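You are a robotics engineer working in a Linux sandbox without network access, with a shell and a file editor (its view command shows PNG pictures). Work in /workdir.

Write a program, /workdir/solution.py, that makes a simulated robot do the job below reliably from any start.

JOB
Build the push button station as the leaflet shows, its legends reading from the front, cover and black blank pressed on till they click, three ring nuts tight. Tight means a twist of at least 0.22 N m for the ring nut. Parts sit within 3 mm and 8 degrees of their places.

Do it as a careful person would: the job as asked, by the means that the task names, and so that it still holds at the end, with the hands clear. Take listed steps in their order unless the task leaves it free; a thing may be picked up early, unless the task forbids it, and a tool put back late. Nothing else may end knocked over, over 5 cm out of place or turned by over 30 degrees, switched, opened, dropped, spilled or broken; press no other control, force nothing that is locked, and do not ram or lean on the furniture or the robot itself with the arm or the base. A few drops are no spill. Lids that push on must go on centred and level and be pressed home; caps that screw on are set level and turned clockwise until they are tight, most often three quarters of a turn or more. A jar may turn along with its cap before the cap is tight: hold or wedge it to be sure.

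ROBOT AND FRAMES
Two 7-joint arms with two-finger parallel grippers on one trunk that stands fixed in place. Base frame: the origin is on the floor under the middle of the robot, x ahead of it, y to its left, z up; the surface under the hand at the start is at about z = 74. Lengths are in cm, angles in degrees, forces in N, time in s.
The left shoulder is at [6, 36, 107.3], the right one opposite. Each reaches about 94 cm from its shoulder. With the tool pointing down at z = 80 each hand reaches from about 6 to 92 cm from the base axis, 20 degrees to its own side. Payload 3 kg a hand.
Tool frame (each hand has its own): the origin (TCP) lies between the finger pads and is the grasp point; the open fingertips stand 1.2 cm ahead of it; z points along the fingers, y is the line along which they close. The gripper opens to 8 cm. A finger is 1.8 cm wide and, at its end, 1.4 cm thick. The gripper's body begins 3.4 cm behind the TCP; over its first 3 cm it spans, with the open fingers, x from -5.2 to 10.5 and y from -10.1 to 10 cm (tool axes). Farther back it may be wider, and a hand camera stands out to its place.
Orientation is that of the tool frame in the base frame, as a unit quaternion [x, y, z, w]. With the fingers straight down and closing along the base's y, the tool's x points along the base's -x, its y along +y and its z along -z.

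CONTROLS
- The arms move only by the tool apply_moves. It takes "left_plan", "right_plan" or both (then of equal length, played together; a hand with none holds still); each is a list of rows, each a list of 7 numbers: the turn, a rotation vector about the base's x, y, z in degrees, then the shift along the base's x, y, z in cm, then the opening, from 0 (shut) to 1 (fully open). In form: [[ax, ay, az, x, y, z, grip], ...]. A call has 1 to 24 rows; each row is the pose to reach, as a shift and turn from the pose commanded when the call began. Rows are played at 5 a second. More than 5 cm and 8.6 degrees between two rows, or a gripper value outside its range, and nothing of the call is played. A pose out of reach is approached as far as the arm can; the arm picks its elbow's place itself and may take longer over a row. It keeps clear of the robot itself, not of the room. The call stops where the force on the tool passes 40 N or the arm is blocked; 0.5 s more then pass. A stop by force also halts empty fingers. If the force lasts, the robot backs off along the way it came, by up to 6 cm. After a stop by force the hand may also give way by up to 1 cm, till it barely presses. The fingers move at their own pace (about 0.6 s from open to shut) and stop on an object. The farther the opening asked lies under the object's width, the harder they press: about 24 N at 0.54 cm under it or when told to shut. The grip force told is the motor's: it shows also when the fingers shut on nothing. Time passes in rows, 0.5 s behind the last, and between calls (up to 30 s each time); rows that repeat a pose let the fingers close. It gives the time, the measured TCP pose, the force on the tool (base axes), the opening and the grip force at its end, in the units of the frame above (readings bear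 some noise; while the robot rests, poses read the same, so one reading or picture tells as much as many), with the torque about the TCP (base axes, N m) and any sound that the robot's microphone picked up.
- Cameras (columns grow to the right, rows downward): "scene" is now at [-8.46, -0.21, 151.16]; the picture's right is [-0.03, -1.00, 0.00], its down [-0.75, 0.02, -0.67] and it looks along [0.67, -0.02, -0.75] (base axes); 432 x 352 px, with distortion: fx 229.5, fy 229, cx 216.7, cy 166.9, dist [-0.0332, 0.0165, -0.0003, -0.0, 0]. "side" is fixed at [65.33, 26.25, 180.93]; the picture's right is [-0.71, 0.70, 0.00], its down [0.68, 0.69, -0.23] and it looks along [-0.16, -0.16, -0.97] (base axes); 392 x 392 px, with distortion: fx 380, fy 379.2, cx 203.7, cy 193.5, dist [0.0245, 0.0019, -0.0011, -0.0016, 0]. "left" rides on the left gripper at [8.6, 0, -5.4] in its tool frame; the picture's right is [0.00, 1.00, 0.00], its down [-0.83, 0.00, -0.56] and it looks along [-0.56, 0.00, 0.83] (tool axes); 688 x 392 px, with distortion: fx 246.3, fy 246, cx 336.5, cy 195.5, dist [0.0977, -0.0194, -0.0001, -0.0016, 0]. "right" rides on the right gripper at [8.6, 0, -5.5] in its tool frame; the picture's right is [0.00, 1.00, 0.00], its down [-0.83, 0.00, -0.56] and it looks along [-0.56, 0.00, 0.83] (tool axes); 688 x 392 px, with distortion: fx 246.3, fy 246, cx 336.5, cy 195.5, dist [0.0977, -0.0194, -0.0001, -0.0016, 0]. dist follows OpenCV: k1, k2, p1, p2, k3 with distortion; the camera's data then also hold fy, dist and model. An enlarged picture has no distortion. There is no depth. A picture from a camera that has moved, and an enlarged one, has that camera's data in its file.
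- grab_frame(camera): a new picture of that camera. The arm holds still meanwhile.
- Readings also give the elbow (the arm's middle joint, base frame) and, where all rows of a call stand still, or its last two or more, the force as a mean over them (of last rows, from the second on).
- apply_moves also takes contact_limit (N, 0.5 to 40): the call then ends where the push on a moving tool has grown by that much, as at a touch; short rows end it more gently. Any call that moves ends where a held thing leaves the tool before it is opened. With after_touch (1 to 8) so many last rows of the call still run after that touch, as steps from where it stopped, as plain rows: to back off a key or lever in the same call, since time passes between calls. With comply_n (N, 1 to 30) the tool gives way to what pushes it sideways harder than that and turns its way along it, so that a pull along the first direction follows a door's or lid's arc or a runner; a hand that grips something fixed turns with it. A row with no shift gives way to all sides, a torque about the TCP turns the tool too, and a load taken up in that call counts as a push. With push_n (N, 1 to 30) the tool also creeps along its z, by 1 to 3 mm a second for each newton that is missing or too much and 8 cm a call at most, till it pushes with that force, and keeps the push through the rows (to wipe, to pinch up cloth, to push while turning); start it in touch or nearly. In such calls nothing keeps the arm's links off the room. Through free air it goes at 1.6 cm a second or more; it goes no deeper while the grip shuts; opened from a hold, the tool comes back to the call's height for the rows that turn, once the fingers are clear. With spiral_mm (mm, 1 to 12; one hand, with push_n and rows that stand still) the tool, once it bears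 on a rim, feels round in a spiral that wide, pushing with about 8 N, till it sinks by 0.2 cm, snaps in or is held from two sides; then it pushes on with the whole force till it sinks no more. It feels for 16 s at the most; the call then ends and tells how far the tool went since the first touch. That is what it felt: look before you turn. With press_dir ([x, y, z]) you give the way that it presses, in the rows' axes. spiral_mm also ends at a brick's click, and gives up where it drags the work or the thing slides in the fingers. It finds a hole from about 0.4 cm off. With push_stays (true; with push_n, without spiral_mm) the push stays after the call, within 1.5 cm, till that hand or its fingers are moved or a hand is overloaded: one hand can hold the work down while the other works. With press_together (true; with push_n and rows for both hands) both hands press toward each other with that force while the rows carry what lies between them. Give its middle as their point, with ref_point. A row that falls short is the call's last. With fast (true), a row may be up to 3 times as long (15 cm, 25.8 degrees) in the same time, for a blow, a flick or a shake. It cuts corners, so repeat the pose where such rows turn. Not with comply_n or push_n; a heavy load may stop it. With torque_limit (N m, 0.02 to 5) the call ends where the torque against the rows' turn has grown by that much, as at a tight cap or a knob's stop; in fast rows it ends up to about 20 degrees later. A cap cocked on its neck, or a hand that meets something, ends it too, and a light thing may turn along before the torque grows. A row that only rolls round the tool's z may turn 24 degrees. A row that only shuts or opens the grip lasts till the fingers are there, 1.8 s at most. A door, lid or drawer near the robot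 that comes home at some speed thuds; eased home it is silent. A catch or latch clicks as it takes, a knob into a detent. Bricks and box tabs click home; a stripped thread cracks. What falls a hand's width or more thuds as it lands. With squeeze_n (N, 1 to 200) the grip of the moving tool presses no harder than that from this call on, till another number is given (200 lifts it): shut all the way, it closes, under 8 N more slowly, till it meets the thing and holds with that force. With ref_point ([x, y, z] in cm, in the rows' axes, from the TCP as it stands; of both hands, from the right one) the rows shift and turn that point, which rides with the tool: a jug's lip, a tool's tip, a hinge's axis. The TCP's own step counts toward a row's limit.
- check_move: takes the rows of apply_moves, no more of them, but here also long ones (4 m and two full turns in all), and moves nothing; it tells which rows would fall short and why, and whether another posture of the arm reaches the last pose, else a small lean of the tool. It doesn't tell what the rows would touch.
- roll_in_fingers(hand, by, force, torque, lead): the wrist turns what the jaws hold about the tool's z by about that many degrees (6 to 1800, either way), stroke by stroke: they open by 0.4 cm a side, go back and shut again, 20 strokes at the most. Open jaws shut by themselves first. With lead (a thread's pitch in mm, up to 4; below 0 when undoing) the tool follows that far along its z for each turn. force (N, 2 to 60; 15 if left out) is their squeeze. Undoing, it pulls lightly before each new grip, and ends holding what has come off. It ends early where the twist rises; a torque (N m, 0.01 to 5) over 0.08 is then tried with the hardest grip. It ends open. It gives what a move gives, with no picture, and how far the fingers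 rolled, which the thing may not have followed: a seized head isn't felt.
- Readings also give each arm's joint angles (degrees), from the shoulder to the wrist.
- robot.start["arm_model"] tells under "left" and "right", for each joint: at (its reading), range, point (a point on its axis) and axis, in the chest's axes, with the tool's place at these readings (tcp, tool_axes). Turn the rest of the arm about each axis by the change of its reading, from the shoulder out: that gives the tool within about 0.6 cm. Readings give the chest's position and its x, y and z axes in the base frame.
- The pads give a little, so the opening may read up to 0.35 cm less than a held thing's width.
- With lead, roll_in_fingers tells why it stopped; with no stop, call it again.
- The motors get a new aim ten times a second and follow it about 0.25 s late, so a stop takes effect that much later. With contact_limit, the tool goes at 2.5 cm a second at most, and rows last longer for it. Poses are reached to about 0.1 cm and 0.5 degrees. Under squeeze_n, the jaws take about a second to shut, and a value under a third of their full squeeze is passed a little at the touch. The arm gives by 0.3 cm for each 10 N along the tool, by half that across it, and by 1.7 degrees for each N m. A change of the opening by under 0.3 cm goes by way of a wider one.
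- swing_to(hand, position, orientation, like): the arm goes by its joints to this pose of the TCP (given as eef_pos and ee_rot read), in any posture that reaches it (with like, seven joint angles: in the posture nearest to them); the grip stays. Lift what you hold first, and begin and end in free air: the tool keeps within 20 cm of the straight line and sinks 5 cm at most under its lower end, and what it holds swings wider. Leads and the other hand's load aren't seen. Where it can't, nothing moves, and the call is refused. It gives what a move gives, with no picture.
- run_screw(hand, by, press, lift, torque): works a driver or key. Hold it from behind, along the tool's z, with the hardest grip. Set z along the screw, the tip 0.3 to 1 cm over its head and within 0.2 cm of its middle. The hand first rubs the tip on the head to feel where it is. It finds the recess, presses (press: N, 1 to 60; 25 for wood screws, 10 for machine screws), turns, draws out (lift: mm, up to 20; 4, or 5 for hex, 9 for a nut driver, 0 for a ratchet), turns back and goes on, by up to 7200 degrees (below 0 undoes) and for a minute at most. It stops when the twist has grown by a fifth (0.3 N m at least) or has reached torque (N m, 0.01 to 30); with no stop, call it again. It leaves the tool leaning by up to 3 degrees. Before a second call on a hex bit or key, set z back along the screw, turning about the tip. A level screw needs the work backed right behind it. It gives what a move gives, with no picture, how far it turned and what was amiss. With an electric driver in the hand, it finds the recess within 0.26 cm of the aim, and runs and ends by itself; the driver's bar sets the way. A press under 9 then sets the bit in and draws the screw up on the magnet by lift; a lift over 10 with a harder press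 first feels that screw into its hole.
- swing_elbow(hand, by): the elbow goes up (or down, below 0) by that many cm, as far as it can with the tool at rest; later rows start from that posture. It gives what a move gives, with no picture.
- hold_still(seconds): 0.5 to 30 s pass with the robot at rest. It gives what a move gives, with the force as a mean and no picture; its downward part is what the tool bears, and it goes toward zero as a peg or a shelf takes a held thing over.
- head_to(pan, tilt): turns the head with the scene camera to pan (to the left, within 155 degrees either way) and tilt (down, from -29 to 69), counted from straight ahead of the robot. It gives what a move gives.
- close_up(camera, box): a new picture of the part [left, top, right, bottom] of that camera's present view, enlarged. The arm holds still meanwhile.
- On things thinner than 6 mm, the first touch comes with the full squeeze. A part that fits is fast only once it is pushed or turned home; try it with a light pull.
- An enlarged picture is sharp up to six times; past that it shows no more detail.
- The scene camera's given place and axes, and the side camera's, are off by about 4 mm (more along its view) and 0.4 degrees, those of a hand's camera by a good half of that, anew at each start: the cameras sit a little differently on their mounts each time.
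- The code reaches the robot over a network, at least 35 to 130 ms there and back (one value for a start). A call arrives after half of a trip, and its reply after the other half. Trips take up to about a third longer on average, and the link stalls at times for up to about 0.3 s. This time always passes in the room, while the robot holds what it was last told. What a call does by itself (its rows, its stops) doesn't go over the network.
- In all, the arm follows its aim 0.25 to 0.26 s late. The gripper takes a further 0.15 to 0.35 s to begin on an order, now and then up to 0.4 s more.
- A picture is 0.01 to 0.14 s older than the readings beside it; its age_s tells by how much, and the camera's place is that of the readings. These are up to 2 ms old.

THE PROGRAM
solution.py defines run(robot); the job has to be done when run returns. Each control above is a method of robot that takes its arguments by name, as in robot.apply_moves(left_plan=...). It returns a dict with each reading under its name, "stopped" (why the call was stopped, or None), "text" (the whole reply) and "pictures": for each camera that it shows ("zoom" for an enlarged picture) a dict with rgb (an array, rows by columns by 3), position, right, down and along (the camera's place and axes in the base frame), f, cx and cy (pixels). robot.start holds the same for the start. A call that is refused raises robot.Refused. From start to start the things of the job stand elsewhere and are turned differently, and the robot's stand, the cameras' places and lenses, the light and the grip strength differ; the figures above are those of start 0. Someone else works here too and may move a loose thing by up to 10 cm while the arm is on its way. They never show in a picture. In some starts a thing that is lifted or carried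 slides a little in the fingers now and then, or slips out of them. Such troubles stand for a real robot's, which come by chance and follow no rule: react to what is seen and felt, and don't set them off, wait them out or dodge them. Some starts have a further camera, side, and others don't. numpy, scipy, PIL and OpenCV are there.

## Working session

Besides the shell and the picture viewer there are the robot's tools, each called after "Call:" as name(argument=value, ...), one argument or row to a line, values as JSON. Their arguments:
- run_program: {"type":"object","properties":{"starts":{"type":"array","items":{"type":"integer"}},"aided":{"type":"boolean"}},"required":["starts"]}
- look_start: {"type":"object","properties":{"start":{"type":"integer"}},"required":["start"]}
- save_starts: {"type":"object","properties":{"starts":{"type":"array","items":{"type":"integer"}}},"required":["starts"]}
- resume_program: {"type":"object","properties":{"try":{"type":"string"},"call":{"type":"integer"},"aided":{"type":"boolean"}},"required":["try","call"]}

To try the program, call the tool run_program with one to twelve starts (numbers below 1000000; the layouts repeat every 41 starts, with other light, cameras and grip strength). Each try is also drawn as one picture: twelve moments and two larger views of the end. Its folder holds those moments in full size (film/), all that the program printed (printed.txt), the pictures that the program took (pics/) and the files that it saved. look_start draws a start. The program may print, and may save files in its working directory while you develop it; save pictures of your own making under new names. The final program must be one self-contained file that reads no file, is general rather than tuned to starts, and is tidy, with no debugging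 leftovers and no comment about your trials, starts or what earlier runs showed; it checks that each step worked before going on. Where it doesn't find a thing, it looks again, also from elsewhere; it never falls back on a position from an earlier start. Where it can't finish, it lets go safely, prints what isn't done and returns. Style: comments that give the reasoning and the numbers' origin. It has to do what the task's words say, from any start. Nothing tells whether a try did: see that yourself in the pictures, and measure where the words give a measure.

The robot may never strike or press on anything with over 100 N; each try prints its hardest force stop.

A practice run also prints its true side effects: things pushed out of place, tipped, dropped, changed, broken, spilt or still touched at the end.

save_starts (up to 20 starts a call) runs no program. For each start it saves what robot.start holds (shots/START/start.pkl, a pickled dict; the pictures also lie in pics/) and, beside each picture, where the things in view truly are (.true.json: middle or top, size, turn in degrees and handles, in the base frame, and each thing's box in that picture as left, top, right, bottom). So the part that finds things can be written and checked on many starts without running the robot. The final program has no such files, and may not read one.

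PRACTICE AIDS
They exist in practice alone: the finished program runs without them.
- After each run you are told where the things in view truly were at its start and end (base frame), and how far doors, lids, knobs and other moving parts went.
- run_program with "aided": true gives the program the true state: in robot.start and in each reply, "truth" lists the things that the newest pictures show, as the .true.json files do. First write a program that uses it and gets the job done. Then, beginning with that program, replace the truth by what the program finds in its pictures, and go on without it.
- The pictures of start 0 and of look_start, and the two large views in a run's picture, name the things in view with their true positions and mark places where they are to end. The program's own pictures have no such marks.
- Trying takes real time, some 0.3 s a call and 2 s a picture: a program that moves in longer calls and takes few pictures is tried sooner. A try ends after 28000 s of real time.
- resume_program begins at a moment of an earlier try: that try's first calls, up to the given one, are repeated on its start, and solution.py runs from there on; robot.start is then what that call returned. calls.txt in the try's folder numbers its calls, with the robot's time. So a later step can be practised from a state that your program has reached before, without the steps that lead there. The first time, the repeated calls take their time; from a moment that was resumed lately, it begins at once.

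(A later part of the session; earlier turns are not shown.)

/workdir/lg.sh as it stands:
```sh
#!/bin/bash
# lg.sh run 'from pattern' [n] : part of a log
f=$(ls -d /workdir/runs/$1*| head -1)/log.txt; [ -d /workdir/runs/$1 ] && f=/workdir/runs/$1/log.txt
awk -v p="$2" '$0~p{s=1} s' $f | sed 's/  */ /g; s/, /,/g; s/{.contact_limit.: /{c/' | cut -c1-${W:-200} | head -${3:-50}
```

```bash
cd /workdir && cat src/e_find.py; cat src/z_dev.py
```

```text
# ---------------------------------------------------------------- finding by colour

DIRECTIONS = unit(np.random.default_rng(1).normal(size=(400, 3)))


class Finder:
    """Finds a shape by how well its paints, and the bench around it, match a picture.

    leans: the angles about its y at which it may rest; stand: the height of its rails.
    """

    def __init__(self, shape, leans=(0,), headings=180, stand=0.0, rim='ground'):
        self.shape, self.leans, self.stand = shape, np.array(leans, float), stand
        self.headings = headings
        skin, paint = shape.skin, shape.paint
        if rim:
            # A strip of bench round the part and in its holes tells it from larger things.
            rest = pose(turn=(0, leans[0], 0))
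            corners = apply(rest, shape.corners)
            step = 0.3 + shape.radius / 20
            axes = [np.arange(low - 3 * step, high + 3 * step, step) for low, high in zip(corners.min(0), corners.max(0))]
            bench = apply(inv(rest), np.stack(np.meshgrid(*axes[:2], corners[:, 2].min()), -1).reshape(-1, 3))
            away = shape.distance(bench + rest[2, :3] * shape.middle[2] * 1.5)
            bench = bench[(away > 0.5 * step) & (away < 2 * step)]
            skin = np.r_[skin, np.c_[bench, np.tile((*rest[2, :3], step ** 2), (len(bench), 1))]]
            paint = np.r_[paint, [rim] * len(bench)]
        # The area that each point shows from each direction, nothing where the part hides it.
        shown = np.maximum(DIRECTIONS @ skin[:, 3:6].T, 0) * skin[:, 6]
        way, point = np.nonzero(shown)
        shown[way, point] *= ~shape.hides(skin[point, :3], DIRECTIONS[way])
        used = shown.any(0)
        self.points, self.shown = skin[used, :3], shown[:, used]
        self.names, self.paint = np.unique(paint[used], return_inverse=True)
        say = np.sqrt(np.bincount(self.paint, self.shown.sum(0)))
        self.say = say / say.sum()                  # a small paint, like the gland's brass, still counts

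    def poses(self, rows, level):
        """Rows of x, y (of the middle), heading and lean, as poses resting on the bench."""
        T = spin(rows[:, 2]) @ pose(turn=np.outer(rows[:, 3], (0, 1, 0)))
        low = (self.shape.corners @ T[:, 2, :3].T).min(0)
        middle = T[:, :3, :3] @ self.shape.middle
        return at(T, np.c_[rows[:, :2] - middle[:, :2], level + self.stand - low])

    def weigh(self, T, view, maps):
        """For a stack of poses, each point's area and how well its paint matches."""
        local = inv(view.camera) @ T
        eye = inv(local)[:, :3, 3] - self.shape.middle
        uv = view.pixels(apply(local, self.points))
        u, v = np.moveaxis(np.clip(np.round(uv), 0, np.array(maps.shape[:0:-1]) - 1).astype(int), -1, 0)
        return self.shown[(eye @ DIRECTIONS.T).argmax(1)], np.where(view.inside(uv), maps[self.paint, v, u], 0.4)

    def maps(self, view, known=()):
        """The paint maps, where what is known already counts neither for nor against."""
        maps = np.stack([view.paints[name] for name in self.names])
        for shape, T in known:
            mask = view.covered([(shape, T)])
            for k, name in enumerate(self.names):
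                if name in shape.paint or name in ('metal', 'mirror', 'black', 'white', 'print'):
                    maps[k][mask] = np.minimum(maps[k][mask], 0.3)
                elif name in ('ground', 'bare'):
                    maps[k][mask] = 0.5
        return maps

    def match(self, T, view, maps=None):
        """How well the paints match at T: a geometric mean, so that none may be missing."""
        area, fit = (a[0] for a in self.weigh(T[None], view, self.maps(view) if maps is None else maps))
        shares = np.bincount(self.paint, area * fit) / (np.bincount(self.paint, area) + 0.3)
        return np.prod((shares + 0.005) ** self.say)

    def search(self, view, known=(), near=None, within=None, tries=5):
        """The likeliest poses in the view, best first, each with its match."""
        rng = np.random.default_rng(0)
        maps = self.maps(view, known)
        # Seeds are the places on the bench around which all the paints are present.
        height = self.poses(np.array([[0, 0, 0, self.leans[0]]]), BOARD)[0, 2] @ (*self.shape.middle, 1)
        blur = min(self.shape.radius * 0.8, 11)
        heat = np.prod([ndimage.gaussian_filter((view.plan(m * view.bench, height) > 0.5) * 1.0, blur)
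                        for m in maps[self.say > 0.15]], axis=0)
        heat *= ndimage.gaussian_filter(view.plan(view.paints['ground'], height), self.shape.radius + 5) > 0.22
        heat *= view.plan(view.bench, TABLE) > 0.5
        heat *= in_bounds(PLAN) if near is None else norm(PLAN - near[:2], axis=-1) < within
        peaks = np.argwhere((heat == ndimage.maximum_filter(heat, 7)) & (heat > 0.03 * heat.max()))
        board, wood = (ndimage.gaussian_filter(view.plan(view.paints[name], BOARD), 3) for name in ('board', 'wood'))

        def placed(rows):
            return self.poses(rows, np.where(on_plan(board > wood, rows), BOARD, TABLE))

        wander = np.array([*[max(0.3 * self.shape.radius, 1.2)] * 2, 20, np.ptp(self.leans) / 6])

        def best_of(rows, keep):
            rows[:, 3] = np.clip(rows[:, 3], self.leans.min(), self.leans.max())
            area, fit = self.weigh(placed(rows), view, maps)
            merit = (area * (2 * fit - 1)).sum(1)
            return rows[np.argsort(-merit)[:keep]], merit.max()

        def scattered(peak, n):
            return np.c_[PLAN[tuple(peak)] + rng.normal(size=(n, 2)) * wander[:2],
                         rng.uniform(-1, 1, n) * self.headings, rng.choice(self.leans, n)]

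        peaks = sorted(peaks, key=lambda p: -heat[tuple(p)])[:40]
        if len(peaks) > tries:
            peaks = peaks[:2] + sorted(peaks[2:], key=lambda p: -best_of(scattered(p, 200), 1)[1])[:tries - 2]
        found = []
        for peak in peaks:
            best = best_of(scattered(peak, 900), 60)[0]
            for k, keep in enumerate((30, 15, 8, 4, 2, 1), 1):
                others = best[rng.integers(len(best), size=300)] + rng.normal(size=(300, 4)) * wander * 0.62 ** k
                best = best_of(np.r_[best, others], keep)[0]
            T = placed(best)[0]
            found.append((self.match(T, view, maps), T))
        return sorted(found, key=lambda f: -f[0])


@lru_cache(None)
def finder(shape):
    settings = {'operator': dict(leans=(0, 0, 0, 20, 40, 60, 89, 89, 89), rim=None),
                'leaflet': dict(leans=(-63,), headings=40), 'nut': dict(rim='bare')}
    return Finder(shape, stand=RAILS.get(shape.kind, 0), **settings.get(shape.kind, {}))


def sight(shape, view, known=(), last=None, tries=5):
    """Finds by colour, then checks and refines by edges; gives (score, pose), best first.

    With the pose in which it was last seen, it is looked for there and as far around as it may have been moved.
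    """
    kind, search = shape.kind, finder(shape)
    maps = search.maps(view, known)
    candidates = search.search(view, known, None if last is None else apply(last, shape.middle), 14, tries)
    # Colour alone hardly tells these parts from themselves turned about.
    turns = {'box': (0, 180), 'cover': (0, 180), 'plate': (0, 90, 180, 270), 'nut': (0, 22.5)}.get(kind, (0,))
    spread = {'operator': (0.3, 0.3, 0.3, 7, 7, 7), 'cover': (0.4, 0.4, 0.4, 2, 2, 1.5), 'box': (0.4, 0.4, 0.01, 0.01, 0.01, 1.5),
              'leaflet': (1, 1, 0.01, 0.5, 0.5, 2)}.get(kind, (0.3, 0.3, 0.25, 0.5, 0.5, 8))
    starts = [] if last is None else [last]
    for k, (match, T) in enumerate(candidates):
        twin = any(norm(apply(T, shape.middle) - apply(other, shape.middle)) < 0.7 for _, other in candidates[:k])
        if match > max(0.3, 0.65 * candidates[0][0]) and not twin:
            starts.append(T)

    def scored(T):
        T, quality = measure(shape, T, [view], spread)
        # Where the gland is hidden, the box is taken to stand with its front to the robot.
        return search.match(T, view, maps) * quality * (0.6 if kind == 'box' and T[0, 0] < 0 else 1), T

    return sorted((max((scored(T @ spin(turn)) for turn in turns), key=lambda f: f[0]) for T in starts), key=lambda f: -f[0])


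class Hunter(Finder):
    """Finds a part in any attitude, also on or against other things, in views from several sides."""

    def __init__(self, shape):
        super().__init__(shape, rim=None)
        rng = np.random.default_rng(0)
        some = rng.permutation(len(self.points))[:90]
        self.points, self.paint, self.shown = self.points[some], self.paint[some], self.shown[:, some]
        self.shown = self.shown / self.shown.sum(1).mean()
        self.edges = rng.permutation(shape.edges[~shape.edges[:, 6:].any(1)])[:90, :6]
        way, point = np.indices((len(DIRECTIONS), len(self.edges))).reshape(2, -1)
        self.clear = ~shape.hides(self.edges[point, :3], DIRECTIONS[way]).reshape(len(DIRECTIONS), -1)

    def maps(self, view, known=()):
        """The paint maps, halved where the bench or a known thing would look the same."""
        expected = view.paints['bare'].copy()
        for paint, pixels in view.outlines(known):
            if paint:
                expected[pixels] = view.paints[paint][pixels]
        maps = np.stack([view.paints[name] * (1 - expected / 2) for name in self.names])
        maps[:, view.covered(view.hand)] = 0.45
        return maps

    @staticmethod
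    def lines(view, known, widths):
        """For each width (px) and six directions, how much nearer than usual a pixel is to an unexplained edge."""
        dx, dy = cv2.Sobel(view.tone, -1, 1, 0), cv2.Sobel(view.tone, -1, 0, 1)
        angle = np.arctan2(-2 * (dx * dy).sum(-1), (dy * dy - dx * dx).sum(-1))      # twice the edge's own
        edges = cv2.Canny((view.tone * 15.9).astype(np.uint8), 16, 30) > 0
        rows = np.concatenate([apply(T, (rows := visible_edges(shape, T, view))[:, :3] + np.multiply.outer((-0.2, 0.2), rows[:, 3:]))
                               for shape, T in known], axis=1)
        ends = view.project(rows).swapaxes(0, 1)
        along = 2 * np.arctan2(*(ends[:, 1] - ends[:, 0]).T[::-1])
        distances = []
        for direction in np.arange(6) * np.pi / 3:
            explained = np.zeros(edges.shape, np.uint8)
            cv2.polylines(explained, np.round(ends[np.cos(along - direction) > 0.4]).astype(np.int32), False, 1, 3)
            found = edges & (np.cos(angle - direction) > 0.7) & (explained == 0)
            distances.append(cv2.distanceTransform((~found).astype(np.uint8), cv2.DIST_L2, 3))
        near = [[np.exp(-(np.minimum(d, 99) / width) ** 2 / 2) for d in distances] for width in widths]
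        return np.array([[m - cv2.GaussianBlur(m, (0, 0), 3 * widths[0]) for m in maps] for maps in near])

    def merit(self, T, view, maps, lines):
        area, fit = self.weigh(T, view, maps)
        local = inv(view.camera) @ T
        points, ways = apply(local, self.edges[:, :3]), self.edges[:, 3:] @ local[:, :3, :3].swapaxes(1, 2)
        du, dv = np.moveaxis(ways[..., :2] - points[..., :2] * ways[..., 2:] / points[..., 2:], -1, 0)
        u, v = np.moveaxis(np.clip(np.round(view.pixels(points)), 0, np.array(lines.shape[:0:-1]) - 1).astype(int), -1, 0)
        met = lines[np.round(np.arctan2(dv, du) * 6 / np.pi).astype(int) % 6, v, u]
        clear = self.clear[((inv(local)[:, :3, 3] - self.shape.middle) @ DIRECTIONS.T).argmax(1)]
        return (area * (2 * fit - 1)).sum(1) + 3 * (met * clear).sum(1) / clear.sum(1)

    def hunt(self, views, known, point, levels, starts):
        """(score, pose) within 14 cm of the point, best first. levels: a plan of the bench's height."""
        shape, rng = self.shape, np.random.default_rng(0)
        relief = levels.copy()
        for other, T in known:
            if other is not LEAFLET:
                skin = apply(T, other.fine_skin[:, :3])
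                np.maximum.at(relief, plan_cells(skin), skin[:, 2])
        relief = ndimage.minimum_filter(relief, 2)
        maps = [self.maps(view, known) for view in views]
        lines = [self.lines(view, known, np.array([0.25, 0.1]) * view.f / norm(view.camera[:3, 3] - point)) for view in views]

        def resting(count):
            """Dropped at random: flat, on a side or upside down, and tilted by little or much."""
            attitudes = spin(rng.uniform(0, 360, count)) @ pose(turn=np.outer(rng.choice((0, 0, 90, 180), count), (0, 1, 0)))
            turns = rng.normal(size=(count, 3)) * rng.choice((1, 15, 35), (count, 1))
            T = pose(point + rng.uniform(-14, 14, (count, 3)), turns) @ attitudes @ spin(90 * rng.integers(4, size=count)) @ pose(-shape.middle)
            under = apply(T, self.edges[:, :3])
            T[:, 2, 3] += (on_plan(relief, under) - under[..., 2]).max(1)
            return T

        def best_of(T, sharp, cells, each):
            """The best few in each of the best cells of 1.5 cm, so that no one place takes all."""
            merit = sum(self.merit(T, view, m, edges[sharp]) for view, m, edges in zip(views, maps, lines))
            T = T[np.argsort(-merit)[:4000]]
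            cell = np.round(apply(T, shape.middle[None])[:, 0] / 1.5) @ (1, 1e3, 1e6)
            return np.concatenate([T[cell == c][:each] for c in list(dict.fromkeys(cell))[:cells]])

        best = np.concatenate([best_of(resting(8000), 0, 80, 4) for _ in range(20)])
        for k, (cells, each) in enumerate(((80, 8), (40, 8), (24, 6), (16, 4), (10, 3), (7, 1))):
            wander = rng.normal(size=(8000, 6)) * np.repeat((0.5, 30 / shape.radius), 3) * 0.72 ** k
            others = nudged(best[rng.integers(len(best), size=len(wander))] @ pose(shape.middle), wander) @ pose(-shape.middle)
            best = best_of(np.r_[best, others], int(k > 2), cells, each)
        found = []
        for T in (*starts, *best):
            T, quality = measure(shape, T, views, (0.25, 0.25, 0.25, *[15 / shape.radius] * 3))
            area, fit = np.concatenate([self.weigh(T[None], view, m) for view, m in zip(views, maps)], axis=1)
            # It has to rest on the bench, a rail or a known thing, and not reach into them.
            points = apply(T, shape.points)
            room = min((points[:, 2] - on_plan(levels, points)).min(),
                       *(other.distance(apply(inv(U), points)).min() for other, U in known))
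            found.append((quality * np.sqrt((area * fit).sum() / area.sum()) * np.exp(-2 * max(-0.35 - room, room - 1.1, 0)), T))
        return sorted(found, key=lambda f: -f[0])


@lru_cache(None)
def hunter(shape):
    return Hunter(shape)

# ================================================================ development harness (not in the final file)
import pickle as _pk, time as _tm, sys as _sys, traceback as _tb, os as _os
np.set_printoptions(precision=2, suppress=True, linewidth=200)
_LOG = None; _S = dict(calls=0, t=0, views=0, truth=[], t0=0, fits=0)
def _log(*a): print(f"[{_S['calls']} {_S['t']:.0f}s]", *a, file=_LOG, flush=True)
def _p(T): return f"{T[:3,3]} h{heading(T):.1f} t{tilt(T):.1f}"
def _tp(T): y, l = yaw_and_lean(T); return f"{T[:3,3]} y{y:.1f} l{norm(l):.1f}"
class _Robot:
    def __init__(s, r): s._r = r; s.start = r.start; s.Refused = r.Refused
    def __getattr__(s, n):
        f = getattr(s._r, n)
        def g(**k):
            _S['calls'] += 1
            try: r = f(**k)
            except s.Refused as e:
                _log('REFUSED', n, str(e)[:300]); raise
            _S['t'] = r.get('t', _S['t'])
            if r.get('truth'): _S['truth'] = r['truth']
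            if n == 'check_move' and 'every row' not in r['text']: _log('  check', r['text'][:200])
            if n == 'roll_in_fingers': _log('  roll', k['by'], r[k['hand'] + '_eef_pos'], {a: b for a, b in r.items() if not a.startswith(('left', 'right', 'chest', 'head', 'text', 'pictures', 'truth'))}, 'w', r[k['hand'] + '_gripper_width'])
            if n == 'roll_in_fingers' and 'come off' in r['text']: _log('  text', r['text'][:400].replace('\n', ' | '))
            if n not in ('apply_moves', 'roll_in_fingers') and r.get('heard'): _log('  heard in', n, r['heard'])
            if n == 'swing_to': _log('  swing', k['hand'], r[k['hand'] + '_joint angles'], r['stopped'])
            if n == 'apply_moves':
                h = 'left' if 'left_plan' in k else 'right'
                o = {a: b for a, b in k.items() if not a.endswith('_plan')}
                T = pose(r[h + '_eef_pos'], Rotation.from_quat(r[h + '_ee_rot']).as_rotvec(degrees=True))
                ex = {a: b for a, b in r.items() if not a.startswith(('left', 'right', 'chest', 'head', 'stopped')) and a not in ('t', 'text', 'pictures', 'truth')}
                who = [f.name for f in _tb.extract_stack()[-9:-1] if f.name not in ('play', '_pl', 'call', 'follow', '<genexpr>', 'w', 'g')][-2:]
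                _log(' ', '.'.join(who), h[0], len(k[h + '_plan']), o or '', _tp(T), 'F', r[h + '_wrist_force'], 'Tz', r[h + '_ft_torque'][2], 'w', r[h + '_gripper_width'], f"g{r[h + '_finger_force']}" if 'shut' in who or 'tighten' in who else '', ('J ' + str([round(j) for j in r[h + '_joint angles']])) if 'travel' in who else '',
                     ('STOP ' + r['stopped'][11:].replace('the force on the tool changed by as much as was asked','contact').split('; the commanded')[0][:130]) if r['stopped'] else '', str(ex)[:200] if ex else '')
            return r
        return g
_view_init = View.__init__
def _vi(self, picture, correction=np.eye(4)):
    _view_init(self, picture, correction); _S['views'] += 1; self.n = _S['views']; self.picture = picture; self.truth = _S['truth']
View.__init__ = _vi
def _name(shape):
    return next((n for n, s in SHAPES.items() if s is shape), 'station')
def _true(shape, T):
    c = apply(T, shape.middle); key = {'nut': 'ring nut', 'blank': 'blank', 'box': 'station box', 'cover': 'station cover'}.get(shape.kind, _name(shape).split()[0] + (' b' if shape.kind == 'operator' else ' l'))
    ts = [t for t in _S['truth'] if key in t['name'] and 'centre' in t]
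    if not ts: return ''
    t = min(ts, key=lambda t: norm(np.array(t['centre']) - c))
    if shape.kind == 'box': c = apply(T, (0, 1, 1.9))
    return f"err {c - t['centre']} true y{t.get('yaw')} t{t.get('tilt')}"
def _save(view):
    if not getattr(view, 'saved', 0):
        view.saved = 1; cv2.imwrite(f'v{view.n:03d}.png', view.rgb[..., ::-1])
def _dump(what, shape, views, **k):
    _S['fits'] += 1
    for v in views: _save(v)
    def ref(s): return ('fingers', round(-2 * s.prisms[1].outline[:, 1].max(), 1)) if s.kind == 'hand' else _name(s)
    rec = dict(k, what=what, i=_S['fits'], shape=_name(shape), built=_JOB.built, views=[dict(n=v.n, pic={a: b for a, b in v.picture.items() if a != 'rgb'}, camera=v.camera, tool=getattr(v, 'tool', None), blockers=[(ref(s), T) for s, T in v.blockers]) for v in views])
    if 'known' in rec: rec['known'] = [(ref(s), T) for s, T in rec['known']]
    _pk.dump(rec, _REC); _REC.flush()
    return _S['fits']
_measure, _sight, _align = measure, sight, align
def measure(shape, T, views, spread, axes=np.eye(4)):
    R, q = _measure(shape, T, views, spread, axes)
    if not _S.get('quiet'):
        i = _dump('measure', shape, views, T=T, spread=spread, axes=axes, R=R, q=q)
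        d = inv(axes)[:3, :3]
        _log(f"  fit#{i} {_tb.extract_stack()[-2].name.replace('<genexpr>', 'wide')} {_name(shape)} v{[v.n for v in views]} q{q:.2f} d{d @ (apply(R, shape.middle) - apply(T, shape.middle))} r{d @ turn_between(T, R)} -> {_p(R)}", _true(shape, R))
    return R, q
def sight(shape, view, known=(), last=None, tries=5):
    _S['quiet'] = 1; f = _sight(shape, view, known, last, tries); _S['quiet'] = 0
    i = _dump('sight', shape, [view], known=list(known), last=last, found=f, R=f[0][1] if f else None)
    _log(f"  sight#{i} {_name(shape)} v{view.n}", [round(float(s), 2) for s, _ in f], (_p(f[0][1]) + ' ' + _true(shape, f[0][1])) if f else '')
    return f
def align(shape, views, places, spread, **k):
    x, q = _align(shape, views, places, spread, **k)
    if len(spread) > 6:
        for v in views: _save(v)
        _log('  calib', [v.n for v in views], x, f'q{q:.2f}')
    return x, q
_hunt = Hunter.hunt
def _h(self, views, known, point, levels, starts):
    _S['quiet'] = 1; f = _hunt(self, views, known, point, levels, starts); _S['quiet'] = 0
    truth = {(t['name'], tuple(t['centre'])): t for v in views for t in v.truth if 'centre' in t}
    i = _dump('hunt', self.shape, views, known=list(known), point=point, levels=levels.astype(np.float16), starts=starts, found=f, R=f[0][1], truth=list(truth.values()))
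    _log(f"  hunt#{i} {_name(self.shape)} v{[v.n for v in views]}", [round(float(s), 2) for s, _ in f], _p(f[0][1]), _true(self.shape, f[0][1]))
    return f
Hunter.hunt = _h
_leg = by_legend
def by_legend(shape, T, views):
    R = _leg(shape, T, views)
    if R is not T or tilt(T) > 90: _log('  legend: tilt', round(tilt(T)), '->', round(tilt(R)))
    return R
_play = Arm.play; _RNG = np.random.default_rng(); _DROPPED = set()
def _pl(self, path, **options):
    who = [f.name for f in _tb.extract_stack()]
    if DROP and self.held and 'carry' in who and 'aim' in who and self.held not in _DROPPED and len(path) > 8:
        _DROPPED.add(self.held)
        if _RNG.random() < DROP:
            k = len(path) - int(_RNG.integers(4, 10)) if _RNG.random() < .85 else int(_RNG.integers(len(path) - 3))
            plan = self.plan(path[:k + 4])
            for row in plan[self.side + '_plan'][k:]: row[6] = min((self.width + 1) / 8, 1)
            _log('TEST DROP', self.held, k, len(path)); self.reading = self.robot.apply_moves(**plan); path = [self.tool] * 6
    return _play(self, path, **options)
Arm.play = _pl
def _wrap(cls, n):
    f = getattr(cls, n)
    def w(self, *a, **k):
        _log(n.upper(), *[x if isinstance(x, str) else x.side if isinstance(x, Arm) else '' for x in a], f"(wall {_tm.time() - _S['t0']:.0f})")
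        if n == 'fit':
            _pk.dump(dict(places=self.places, built=self.built, clutter=self.clutter, vacant=self.vacant, bench=self.bench, board=self.board, rails=self.rails, strayed={s for s in self.strayed if isinstance(s, str)}, catches=self.robot.catches, engaged=self.engaged, head_error=self.head_error, arms=[(a_.correction, a_.opening, a_.mount, {**a_.lens, 'rgb': a_.lens['rgb'][..., :0]}) for a_ in self.arms]), open(f"state{_S['calls']}.pkl", 'wb'))
        try: r = f(self, *a, **k)
        except Setback as e:
            if not getattr(e, 'logged', 0): e.logged = 1; _log('SETBACK', type(e).__name__, e)
            raise
        if n == 'choose' and r: _log('  plan', r.arm.side, 'pick', _tp(self.places[a[0]] @ r.grasp), 'w', r.width, 'place', r.goal is not None and (_tp(r.goal @ r.grasp), round(tilt(r.goal))), 'FINAL' if r.turn is not None else 'STOPOVER')
        return r
    setattr(cls, n, w)
for _n in ('survey', 'calibrate', 'fit', 'locate', 'choose', 'make_room', 'grip', 'insert', 'put_down', 'fasten', 'sits', 'free_hands', 'hunt', 'drag', 'hand_over', 'touch'): _wrap(Job, _n)
_pic = Arm.picture
def _picture(self, points=None):
    v = _pic(self, points); d = gap(v.tool, self.tool)
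    if d[0] > 0.025: _log(f'  picture v{v.n} tool differs', (v.tool - self.tool)[:3, 3], f'{d[1]:.2f}')
    return v
Arm.picture = _picture
_job_init = Job.__init__
def _ji(self, robot):
    global _JOB
    _job_init(self, robot); _JOB = self
    if RESUME:
        st = _pk.loads(RESUME)
        for a_, (a_.correction, a_.opening, a_.mount, a_.lens) in zip(self.arms, st.pop('arms')): pass
        self.robot.catches = st.pop('catches'); self.__dict__.update(st); self.prepare = lambda: None
    fit = self.fit
    def fit2(name):
        if name in self.built: return
        if UNTIL and list(SEATS).index(name) >= UNTIL: raise KeyboardInterrupt
        return fit(name)
    self.fit = fit2
Job.__init__ = _ji
_run = run
def run(robot):
    global _LOG, _REC
    _LOG = open('log.txt', 'w'); _REC = open('fits.pkl', 'wb'); _S['t0'] = _tm.time()
    if RESUME:
        robot.start.setdefault('pictures', {}); robot.start.update({k: v for k, v in _pk.loads(START).items() if k not in robot.start})
        robot.start['pictures'] = _pk.loads(START)['pictures']
    try: _run(_Robot(robot))
    except KeyboardInterrupt: print('stopped as asked')
    except Exception: _log(_tb.format_exc()); print(_tb.format_exc()[-600:])
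    _log('END', f"wall {_tm.time() - _S['t0']:.0f}"); print('t', _S['t'], 'wall', round(_tm.time() - _S['t0']))
```

```bash
cd /workdir && cat src/d_vision.py
```

```text
# ---------------------------------------------------------------- pictures

PLAN = np.stack(np.meshgrid(np.arange(16, 100, 0.5), np.arange(-72, 56, 0.5), indexing='ij'), -1)     # the bench from above
PRINT = 0.25        # contrast of lettering, in the root of the grey value


def plan_cells(points):
    cells = np.clip((points[..., :2] - PLAN[0, 0]) * 2 + 0.5, 0, np.array(PLAN.shape[:2]) - 1).astype(int)
    return cells[..., 0], cells[..., 1]


def on_plan(image, points):
    """The values of a map laid out like PLAN at these points."""
    return image[plan_cells(points)]


class View:
    """An enlarged (hence undistorted) picture and the pose of the camera that took it."""

    def __init__(self, picture, correction=np.eye(4)):
        self.rgb, self.f = np.asarray(picture['rgb']), picture['f']
        self.centre = np.array([picture['cx'], picture['cy']])
        self.given = camera_pose(picture)
        self.camera = self.given @ correction
        # The root evens out the contrast of edges in shadow and in light.
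        self.tone = cv2.GaussianBlur(np.sqrt(self.rgb.astype(np.float32)), (0, 0), 0.8)
        self.hand = []              # (shape, pose) of the fingers, if they are in view
        self.blockers = []          # and of all that may stand in the way

    def pixels(self, local):
        return self.centre + self.f * local[..., :2] / np.maximum(local[..., 2:], 1e-3)

    def project(self, points):
        return self.pixels(apply(inv(self.camera), points))

    def inside(self, uv, margin=0):
        return ((uv >= margin) & (uv <= np.array(self.rgb.shape[1::-1]) - 1 - margin)).all(-1)

    def on_level(self, uv, z):
        """Where the rays through these pixels meet the height z."""
        uv = np.asarray(uv, float)
        rays = np.concatenate([(uv - self.centre) / self.f, np.ones(uv.shape[:-1] + (1,))], -1) @ self.camera[:3, :3].T
        return self.camera[:3, 3] + rays * (z - self.camera[2, 3]) / np.minimum(rays[..., 2:], -1e-3)

    def plan(self, image, z):
        """A map of this picture as seen from above, were all that it shows at the height z."""
        uv = self.project(np.dstack([PLAN, np.full(PLAN.shape[:2], z)]))
        return sample(image, uv) * self.inside(uv)

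    def outlines(self, things):
        """The paint and the pixels of each prism of these (shape, pose), from the lowest up."""
        solids = [(prism.paint, apply(T, [(*xy, z) for xy in prism.outline for z in (prism.z0, prism.z1)]))
                  for shape, T in things for prism in shape.prisms]
        for paint, corners in sorted(solids, key=lambda solid: solid[1][:, 2].max()):
            local, mask = apply(inv(self.camera), corners), np.zeros(self.rgb.shape[:2], np.uint8)
            if local[:, 2].min() > 1:
                yield paint, cv2.fillConvexPoly(mask, cv2.convexHull(np.round(self.pixels(local)).astype(np.int32)), 1) > 0

    def covered(self, things):
        """The pixels that these (shape, pose) take up."""
        mask = np.zeros(self.rgb.shape[:2], np.uint8)
        for _, pixels in self.outlines(things):
            mask |= pixels
        return cv2.dilate(mask, np.ones((3, 3))) > 0

    def hidden(self, points):
        rays = unit(self.camera[:3, 3] - points)
        hidden = np.zeros(len(points), bool)
        for shape, T in self.blockers:
            hidden |= shape.hides(apply(inv(T), points), rays @ T[:3, :3])
        return hidden

    @cached_property
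    def paints(self):
        return paint_maps(self)

    @cached_property
    def bench(self):
        """1 within the outline of the table top."""
        grid = np.moveaxis(np.mgrid[:len(self.rgb):2, :self.rgb.shape[1]:2][::-1], 0, -1)
        ground = (self.paints['ground'][::2, ::2] > 0.5) & in_bounds(self.on_level(grid, TABLE))
        ground = ndimage.binary_opening(ground, np.ones((4, 4)))
        labels, _ = ndimage.label(ground)
        sizes = np.bincount(labels.ravel(), ground.ravel())
        mask = np.zeros(self.rgb.shape[:2], np.float32)
        if ground.any():
            cv2.fillConvexPoly(mask, cv2.convexHull(grid[(sizes > 0.05 * sizes.max())[labels]].astype(np.int32)), 1)
        return mask


def in_bounds(points):
    """Whether points lie on the part of the bench that the arms can work on."""
    return ((points[..., :2] > (20, -68)) & (points[..., :2] < (92, 52))).all(-1)


def camera_pose(picture):
    T = pose(picture['position'])
    T[:3, :3] = Rotation.from_matrix(np.c_[picture['right'], picture['down'], picture['along']]).as_matrix()
    return T


def sample(image, uv):
    uv = uv.astype(np.float32)
    return cv2.remap(image, uv[..., 0], uv[..., 1], cv2.INTER_LINEAR, borderMode=cv2.BORDER_REPLICATE)


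def paint_maps(view):
    """For each paint, how much each pixel looks like it (0 to 1).

    Hue is log(R/G), log(B/G). Hue and brightness are counted from those of the
    kit board, found anew in each picture, so cast and exposure drop out.
    """
    logs = np.log(cv2.GaussianBlur(view.rgb.astype(np.float32), (0, 0), 0.7) + 6)
    hue, light = logs[..., ::2] - logs[..., 1:2], logs.mean(-1)
    grid = np.moveaxis(np.indices(light.shape)[::-1, ::4, ::4], 0, -1)
    usable = in_bounds(view.on_level(grid, TABLE)) & ((view.rgb.max(-1) < 248) & (light > 4))[::4, ::4]
    hues, lights = hue[::4, ::4][usable], light[::4, ::4][usable]
    # Board and table vote for the board's hue; casts stay within about 0.06 of the usual one.
    votes = np.r_[hues, hues - (0.30, -0.14)] - (-0.18, -0.135)
    bins = np.arange(-0.2, 0.21, 0.01)
    middles = np.stack(np.meshgrid(bins[1:] - 0.005, bins[1:] - 0.005, indexing='ij'), -1)
    tally = ndimage.gaussian_filter(np.histogram2d(*votes.T, (bins, bins))[0], 2) + 1e-6
    best = middles.reshape(-1, 2)[(tally * np.exp(-(middles ** 2).sum(-1) / 2 / 0.06 ** 2)).argmax()]
    voters = np.r_[lights, lights - 0.12][norm(votes - best, axis=1) < 0.05]
    r, b = np.moveaxis(hue - np.float32(best + (-0.18, -0.135)), -1, 0)
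    light = light - (np.median(voters) if len(voters) else 5.0)
    # A nut mirrors the board, and shows only as darker or lighter than the 7 cm around it.
    window = min(int(view.f * 3.5 / (1.3 * (view.camera[2, 3] - TABLE))), 120) * 2 + 1
    around = cv2.medianBlur(np.clip(light * 60 + 150, 0, 255).astype(np.uint8), window) / np.float32(60) - 2.5

    def above(x, limit, soft):
        return np.clip((x - limit) / soft + 0.5, 0, 1).astype(np.float32)

    def near(hue_r, hue_b, reach):
        return above(-np.hypot(r - hue_r, b - hue_b), -reach, 0.06)

    grey, black = near(0.17, 0.09, 0.125), above(-light, 0.75, 0.3)
    maps = {'board': near(0, 0, 0.075) * (1 - black), 'wood': near(0.32, -0.16, 0.12) * (1 - black),
            'red': above(r, 0.55, 0.2) * above(b, -0.2, 0.15), 'green': above(-r - b, 0.27, 0.15),
            'gold': cv2.dilate(above(-b, 0.36, 0.15) * above(r, 0.1, 0.1), np.ones((5, 5))),
            'blue': above(b - r, 0.09, 0.08) * above(b, 0.04, 0.06) * above(-light, 0.0, 0.3),
            'white': grey * above(light, -0.3, 0.4), 'black': black * near(0.3, -0.05, 0.38),
            'metal': near(0.13, 0.06, 0.105) * above(light, -1.2, 0.4)}
    shaded = above(abs(around - light), 0.15, 0.15)
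    maps['ground'] = np.maximum(maps['board'], maps['wood'])
    maps['mirror'] = np.maximum(shaded * near(0.1, 0, 0.22) * above(light, -1.3, 0.3), maps['metal'])
    maps['print'] = 1 - maps['ground']
    maps['bare'] = maps['ground'] * (1 - shaded)
    return maps


# ---------------------------------------------------------------- measuring by edges

def visible_edges(shape, T, view):
    """The edge points of the shape at T that the view can show, and their directions."""
    eye = apply(inv(T), view.camera[:3, 3])
    rays = unit(eye - shape.edges[:, :3])
    # A smooth side shows an edge only where it turns away from the eye.
    rows = shape.edges[(rays * shape.edges[:, 6:9]).sum(1) * (rays * shape.edges[:, 9:]).sum(1) <= 0]
    rows = rows[view.inside(view.project(apply(T, rows[:, :3])), 4)]
    rows = rows[~shape.hides(rows[:, :3], unit(eye - rows[:, :3]))]
    return rows[~view.hidden(apply(T, rows[:, :3])), :6]


def edge_peaks(view, uv, across, reach):
    """Edges met on a line across each point: their offsets (px) and strengths (0 to 1)."""
    steps = np.arange(-reach - 2, reach + 3)
    line = uv[:, None] + steps[:, None] * across[:, None]
    along = across[:, None, ::-1] * (1, -1)
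    profile = sum(sample(view.tone, line + k * along) for k in (-2, 0, 2)) / 3
    slope = norm(profile[:, 2:] - profile[:, :-2], axis=-1) * view.inside(line[:, 1:-1], 2)
    left, mid, right = slope[:, :-2], slope[:, 1:-1], slope[:, 2:]
    offsets = steps[2:-2] + np.clip((right - left) / np.maximum(2 * (2 * mid - left - right), 1e-6), -0.5, 0.5)
    return offsets, ((mid > left) & (mid >= right)) * mid ** 2 / (mid ** 2 + 0.6 ** 2)


def align(shape, views, places, spread, rounds=((150, 1.0), (30, 0.3), (1, 0.1))):
    """Lays the shape's edges on those in the views; gives the best x and the share of edges met.

    places(x, view) gives the poses of the shape and of the camera; x is 0 with
    standard deviations `spread` beforehand. An edge easily settles on its
    neighbour, so each round descends from many starts and keeps the best.
    """
    rng = np.random.default_rng(0)
    spread = np.asarray(spread, float)
    free = np.eye(len(spread)) * spread
    best, quality = np.zeros(len(spread)), 0.0      # in units of the spread

    def seen(u, view, points):
        T, camera = places(u * spread, view)
        return view.pixels(apply(inv(camera) @ T, points))

    for starts, scatter in rounds:
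        lines = []
        for view in views:
            rows = visible_edges(shape, places(best * spread, view)[0], view)
            rows = rows[rng.permutation(len(rows))[:500]]
            uv = seen(best, view, rows[:, :3])
            across = unit(seen(best, view, rows[:, :3] + 0.01 * rows[:, 3:]) - uv)[:, ::-1] * (1, -1)
            rates = np.stack([((seen(best + 0.01 * e, view, rows[:, :3]) - uv) * across).sum(1) * 100
                              for e in np.eye(len(free))], 1)
            if len(rows):
                lines.append((view, uv, across, rates))
        if sum(len(line[1]) for line in lines) < 25:
            return best * spread, 0.0
        J = np.concatenate([line[3] for line in lines])
        reach = int(np.clip(2.5 * scatter * np.median(norm(J, axis=1)) + 4, 6, 70))
        offsets, strengths = map(np.concatenate, zip(*[edge_peaks(*line[:3], reach) for line in lines]))
        row = np.arange(len(J))
        squares = (J[:, :, None] * J[:, None]).reshape(len(J), -1)
        trust = 150 * len(lines) / len(J)           # neighbouring points don't err independently
        step = rng.normal(size=(starts, len(free))) * scatter
        step[0] = 0
        for width in np.geomspace(max(reach / 7, 1.5), 1.0, 4):
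            # For each offset, the edge that pulls hardest on a point there.
            pull, target = np.zeros_like(strengths), np.zeros_like(offsets)
            for k in range(-int(2.5 * width), int(2.5 * width) + 1):
                this = np.roll(strengths, k, 1) * np.exp(-k * k / 2 / width ** 2)
                target, pull = np.where(this > pull, np.roll(offsets, k, 1), target), np.maximum(this, pull)
            for _ in range(4):
                moved = step @ J.T
                column = np.clip(np.round(moved).astype(int) + reach, 0, 2 * reach)
                aim = target[row, column]
                weight = strengths[row, np.clip(np.round(aim).astype(int) + reach, 0, 2 * reach)]
                weight = weight * (pull[row, column] > 0) * np.exp(-(aim - moved) ** 2 / 2 / width ** 2)
                merit = trust * weight.sum(1) - 0.5 * ((best + step) ** 2).sum(1)
                H = (weight @ squares).reshape(starts, len(free), -1) * trust / width ** 2 + np.eye(len(free))
                step = np.linalg.solve(H, ((weight * aim) @ J * trust / width ** 2 - best)[..., None])[..., 0]
        winner = merit.argmax()
        best, quality = best + step[winner], weight[winner].mean()
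    return best * spread, quality


def measure(shape, T, views, spread, axes=np.eye(4)):
    """The shape's pose near T, free by `spread` (3 shifts, 3 turns) in the given axes."""
    start = inv(axes) @ T @ pose(shape.middle)

    def moved(x):
        return axes @ nudged(start, x) @ pose(-shape.middle)

    x, quality = align(shape, views, lambda x, view: (moved(x), view.camera), spread)
    return moved(x), quality


def by_legend(shape, T, views):
    """A plate has the same edges either way up; turns T over if the print says so."""
    zone = apply(T, np.mgrid[1.3:2.3:0.04, -1.7:1.7:0.04, 0.14:0.2].reshape(3, -1).T)
    votes = 0
    for view in views:
        uv, eye = view.project(zone), view.camera[:3, 3] - zone.mean(0)
        shown, facing = view.inside(uv) & ~view.hidden(zone), unit(eye) @ T[:3, 2]
        tone = view.tone.mean(-1)
        detail = sample(tone - cv2.GaussianBlur(tone, (0, 0), 0.2 * view.f / norm(eye)), uv[None])[0]
        if shown.mean() > 0.3:
            votes += shown.mean() * facing ** 3 * view.f / norm(eye) * np.clip(np.percentile(abs(detail[shown]), 70) - PRINT, -PRINT, PRINT)
    return T if votes >= 0 else T @ shape.over


def stitched(wide, tiles):
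    """One sharp picture from enlargements taken from the same place; `wide` fills the gaps."""
    f = 680.0
    height, width = np.array(wide['rgb'].shape[:2]) * f / wide['f']
    out = dict(wide, f=f, cx=wide['cx'] * f / wide['f'], cy=wide['cy'] * f / wide['f'])
    rays = (np.moveaxis(np.indices((int(height), int(width)), np.float32)[::-1], 0, -1) - np.float32([out['cx'], out['cy']])) / f
    total, weights = 0, 0
    for picture in [wide] + tiles:
        uv = rays * picture['f'] + np.float32([picture['cx'], picture['cy']])
        margin = np.minimum(uv, np.float32(picture['rgb'].shape[1::-1]) - 1 - uv).min(-1)
        weight = np.float32(0.01) if picture is wide else np.clip(margin, 0, 15)[..., None]
        total, weights = total + weight * sample(picture['rgb'], uv), weights + weight
    return dict(out, rgb=(total / weights).astype(np.uint8))
```

```bash
cd /workdir && ls runs | tail -30; for d in runs/028*; do echo $d; done | head -12; f=$(ls -d runs/028*8/ 2>/dev/null | head -3); echo $f
```

```text
024_start1
024_start2
024_start3
024_start4
024_start6
024_start7
025_start4
026_start0
026_start1
026_start10
026_start11
026_start12
026_start2
026_start3
026_start4
026_start5
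026_start7
026_start8
026_start9
027_start11
028_start11
028_start13
028_start14
028_start15
028_start16
028_start17
028_start18
028_start19
028_start6
028_start8
runs/028_start11
runs/028_start13
runs/028_start14
runs/028_start15
runs/028_start16
runs/028_start17
runs/028_start18
runs/028_start19
runs/028_start6
runs/028_start8
runs/028_start18/ runs/028_start8/
```

```bash
cd /workdir && for s in 8 11 14; do echo == $s; W=230 ./lg.sh 028_start$s 'HAND_OVER' 200 | grep -v "fit#\|sight#" | head -24; done
```

```text
== 8
[196 341s] HAND_OVER right (wall 472)
[197 343s] lift.feel r 5 {c8} [43.05 3.16 78.89] y176.8 l45.7 F [-0.8,-0.4,0.3] Tz -0.01 w 4.28 
[200 349s] travel.move r 24 [44.79 0.57 94.4 ] y103.5 l76.2 F [0.6,-0.1,0.5] Tz 0.0 w 4.28 J [-48,84,68,126,-136,-10,17] 
[201 351s] travel.move r 8 [45. -0.07 95.91] y90.0 l90.0 F [0.1,-0.9,0.4] Tz 0.03 w 4.28 J [-44,88,64,121,-128,-26,24] 
[202 356s] travel.move l 22 [ 45.05 11.42 104.31] y-90.4 l44.6 F [-0.4,0.6,-0.5] Tz -0.04 w 5.55 J [18,-17,3,148,61,50,-111] 
[203 357s] hand_over.move l 4 [45.13 5.11 97.86] y-90.4 l44.6 F [0.7,-0.3,-0.1] Tz 0.01 w 5.55 
[204 359s] hand_over.feel l 8 {c4} [44.91 2.86 95.66] y-89.8 l44.6 F [0.1,-0.5,-0.5] Tz -0.02 w 5.55 
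[205 360s] hand_over.settle l 2 [44.91 2.85 95.78] y-90.4 l44.7 F [-0.8,0.8,0.1] Tz 0.01 w 5.55 
[206 361s] hand_over.settle l 2 [45.01 2.95 95.68] y-90.4 l44.7 F [0.3,0.0,-0.3] Tz 0.0 w 5.55 
[207 363s] take.shut l 1 [45.01 2.95 95.68] y-90.4 l44.7 F [0.0,0.1,-0.4] Tz -0.01 w 4.35 g24.7 
[208 364s] let_go.open r 1 [45. -0.07 95.97] y89.9 l89.9 F [0.0,-0.6,-1.3] Tz 0.0 w 5.58 
[209 366s] hand_over.let_go r 6 [44.91 -3.52 95.92] y89.9 l89.9 F [-0.4,0.5,-0.1] Tz 0.0 w 5.58 
[210 367s] let_go.move r 4 [44.85 -6.6 96.02] y90.0 l90.0 F [0.7,-0.3,0.2] Tz -0.01 w 5.58 
[211 368s] hand_over.move r 4 [ 45.05 -11.79 95.9 ] y89.3 l89.7 F [0.5,-0.8,0.3] Tz 0.02 w 5.58 
[211 368s] SETBACK Setback the right arm stopped 6.8 cm and 1 degrees short
[211 368s] FREE_HANDS (wall 493)
[211 368s] PUT_DOWN left (wall 493)
[213 370s] lift.feel l 5 {c8} [45.04 2.98 98.24] y-90.4 l44.7 F [-0.6,-0.2,0.0] Tz 0.03 w 4.35 
[215 374s] carry.move l 15 [45.89 15.44 78.21] y-89.8 l0.1 F [-0.2,-0.2,0.0] Tz -0.02 w 4.35 
[216 377s] put_down.feel l 16 {c3} [46.02 15.45 76.15] y-89.8 l0.1 F [0.7,0.1,0.9] Tz 0.02 w 4.35 STOP row 11 (left hand): contact 
[217 378s] let_go.open l 1 [46.01 15.45 76.14] y-89.8 l0.2 F [-0.7,-0.3,-0.2] Tz -0.01 w 5.66 
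[218 380s] put_down.let_go l 5 [45.92 15.58 79.57] y-89.8 l0.1 F [0.1,0.0,1.0] Tz -0.02 w 5.66 
[219 381s] let_go.move l 4 [45.95 15.53 82.54] y-89.8 l0.1 F [0.0,0.2,0.6] Tz 0.02 w 5.66 
[220 384s] persist.free_hands l 6 {c15} [45.93 15.53 88.51] y-89.8 l0.1 F [0.9,-0.5,0.8] Tz 0.02 w 5.66 
== 11
[254 468s] HAND_OVER right (wall 550)
[255 470s] lift.feel r 5 {c8} [39.99 -9.81 78.87] y154.7 l30.9 F [-0.9,0.4,-0.4] Tz -0.01 w 4.36 
[258 476s] travel.move r 24 [54.38 -0.5 95.53] y73.7 l71.8 F [-0.4,1.0,-0.5] Tz 0.01 w 4.36 J [-49,84,74,119,-143,2,46] 
[259 477s] travel.move r 5 [54.99 -0.02 96.09] y70.4 l75.0 F [-0.1,-0.6,-0.5] Tz -0.02 w 4.36 J [-48,87,74,117,-142,-1,46] 
[260 482s] travel.move l 22 [59.88 13.01 99.96] y-20.3 l75.0 F [-0.3,1.1,0.7] Tz 0.01 w 6.34 J [-8,26,13,109,64,87,-45] 
[261 484s] hand_over.move l 4 [56.61 5.04 97.68] y-20.3 l75.0 F [0.1,-0.6,-0.4] Tz 0.02 w 6.34 
[262 486s] hand_over.feel l 8 {c4} [55.8 2.21 96.82] y-20.3 l75.0 F [0.3,-0.1,0.6] Tz 0.02 w 6.34 
[263 487s] take.shut l 1 [55.82 2.22 96.84] y-20.0 l74.8 F [-0.6,-0.1,-0.3] Tz -0.01 w 5.06 g20.9 
[264 488s] let_go.open r 1 [54.99 -0.03 96.05] y70.2 l75.0 F [-0.1,0.5,0.3] Tz 0.0 w 5.74 
[265 490s] hand_over.let_go r 6 [53.77 -3.06 97.02] y70.3 l75.1 F [-0.7,-0.2,0.5] Tz 0.0 w 5.74 
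[266 492s] let_go.move r 4 [52.8 -5.79 97.71] y70.2 l75.0 F [-0.1,0.3,0.4] Tz 0.02 w 5.74 
[267 493s] hand_over.move r 4 [ 48.98 -16.75 100.81] y70.0 l75.0 F [-0.2,-0.4,-0.7] Tz 0.04 w 5.74 
[268 495s] travel.move r 14 [ 48.82 -16.76 91.1 ] y70.1 l19.2 F [0.1,0.0,0.1] Tz 0.01 w 5.74 J [-3,21,20,117,-165,-33,113] 
[268 495s] SETBACK Setback the right arm stopped 3.1 cm and 19 degrees short
[268 495s] FREE_HANDS (wall 570)
[268 495s] PUT_DOWN left (wall 570)
[270 498s] lift.feel l 5 {c8} [55.79 2.23 99.35] y-20.0 l74.9 F [0.2,0.5,0.3] Tz -0.01 w 5.06 
[272 502s] carry.move l 20 [48.52 17.96 78.56] y-30.0 l0.3 F [0.8,0.1,0.0] Tz 0.04 w 5.03 
[273 505s] put_down.feel l 15 {c3} [48.49 17.96 76.21] y-30.0 l0.4 F [-0.2,0.7,1.1] Tz 0.02 w 5.03 STOP row 12 (left hand): contact 
[274 507s] let_go.open l 1 [48.49 17.96 76.21] y-30.0 l0.4 F [0.6,0.7,-0.6] Tz 0.03 w 6.29 
[275 508s] put_down.let_go l 5 [48.59 18.01 79.71] y-30.0 l0.2 F [0.1,-0.4,0.6] Tz -0.02 w 6.29 
[276 510s] let_go.move l 4 [48.47 17.92 82.75] y-30.0 l0.2 F [-0.4,0.3,-0.1] Tz 0.01 w 6.29 
[277 513s] persist.free_hands l 6 {c15} [48.51 17.92 88.73] y-30.0 l0.2 F [0.1,0.9,-0.4] Tz 0.02 w 6.29 
[277 513s] FIT red plate (wall 583)
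== 14
[165 282s] HAND_OVER right (wall 415)
[166 283s] lift.feel r 5 {c8} [41.67 1.61 79.01] y170.5 l30.0 F [0.3,0.3,-0.4] Tz -0.02 w 4.3 
[169 289s] travel.move r 24 [47.61 -3.83 94.63] y82.9 l66.1 F [0.2,0.1,0.1] Tz -0.01 w 4.3 J [-61,83,74,137,-142,12,32] 
[170 292s] travel.move r 9 [55.19 -0.16 96.06] y69.9 l75.1 F [0.3,-0.3,0.0] Tz -0.02 w 4.3 J [-49,91,74,119,-132,2,34] 
[171 296s] travel.move l 22 [60.02 12.93 99.88] y-19.5 l75.2 F [0.2,-0.5,-0.4] Tz -0.04 w 6.35 J [6,26,-2,108,69,91,-46] 
[172 298s] hand_over.move l 4 [56.87 4.58 97.59] y-19.5 l75.2 F [1.2,0.5,-0.5] Tz 0.03 w 6.35 
[173 300s] hand_over.feel l 8 {c4} [55.97 2.11 96.9 ] y-19.5 l75.2 F [0.4,0.4,0.1] Tz 0.01 w 6.35 
[174 301s] hand_over.settle l 2 [55.99 2.14 96.91] y-19.5 l75.2 F [0.9,-0.3,0.2] Tz 0.02 w 6.35 
[175 302s] hand_over.settle l 2 [56. 2.05 96.82] y-20.1 l75.2 F [0.7,-0.2,0.3] Tz 0.01 w 6.35 
[176 303s] take.shut l 1 [56. 1.95 96.77] y-20.0 l75.1 F [1.6,-0.9,-1.0] Tz -0.01 w 5.04 g31.3 
[177 305s] let_go.open r 1 [55.15 -0.13 96.09] y69.9 l75.2 F [-0.5,0.2,0.7] Tz 0.01 w 5.62 
[178 306s] hand_over.let_go r 6 [53.93 -3.23 96.93] y69.9 l75.2 F [-0.2,-0.4,0.0] Tz 0.01 w 5.62 
[179 308s] let_go.move r 4 [53.01 -5.94 97.69] y69.7 l75.2 F [0.2,-0.4,-0.6] Tz -0.01 w 5.62 
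[180 309s] hand_over.move r 4 [ 48.98 -16.88 100.74] y69.7 l75.2 F [0.0,0.1,-0.6] Tz -0.03 w 5.62 
[181 311s] travel.move r 14 [ 49.01 -16.93 91.07] y69.5 l19.3 F [0.1,-0.4,-0.5] Tz -0.03 w 5.62 J [-2,21,17,117,-162,-33,111] 
[181 311s] SETBACK Setback the right arm stopped 3.1 cm and 19 degrees short
[181 311s] FREE_HANDS (wall 441)
[181 311s] PUT_DOWN left (wall 441)
[183 313s] lift.feel l 5 {c8} [55.98 2.01 99.36] y-20.0 l75.1 F [1.1,0.5,-0.2] Tz 0.02 w 5.04 
[185 318s] carry.move l 20 [46.01 17.98 78.64] y-29.9 l0.3 F [-0.3,-0.1,0.5] Tz 0.0 w 5.04 
[186 321s] put_down.feel l 15 {c3} [46.06 18. 76.18] y-29.9 l0.3 F [-1.2,0.9,0.2] Tz 0.01 w 5.04 STOP row 12 (left hand): contact 
[187 322s] let_go.open l 1 [46.02 18.01 76.18] y-29.9 l0.2 F [-0.6,0.5,-0.2] Tz 0.0 w 6.33 
[188 324s] put_down.let_go l 5 [46.01 18.01 79.64] y-29.9 l0.2 F [0.5,0.9,-0.5] Tz -0.02 w 6.33 
[189 325s] let_go.move l 4 [46.05 17.92 82.7 ] y-29.9 l0.2 F [0.1,-0.5,-0.1] Tz -0.01 w 6.33 
```

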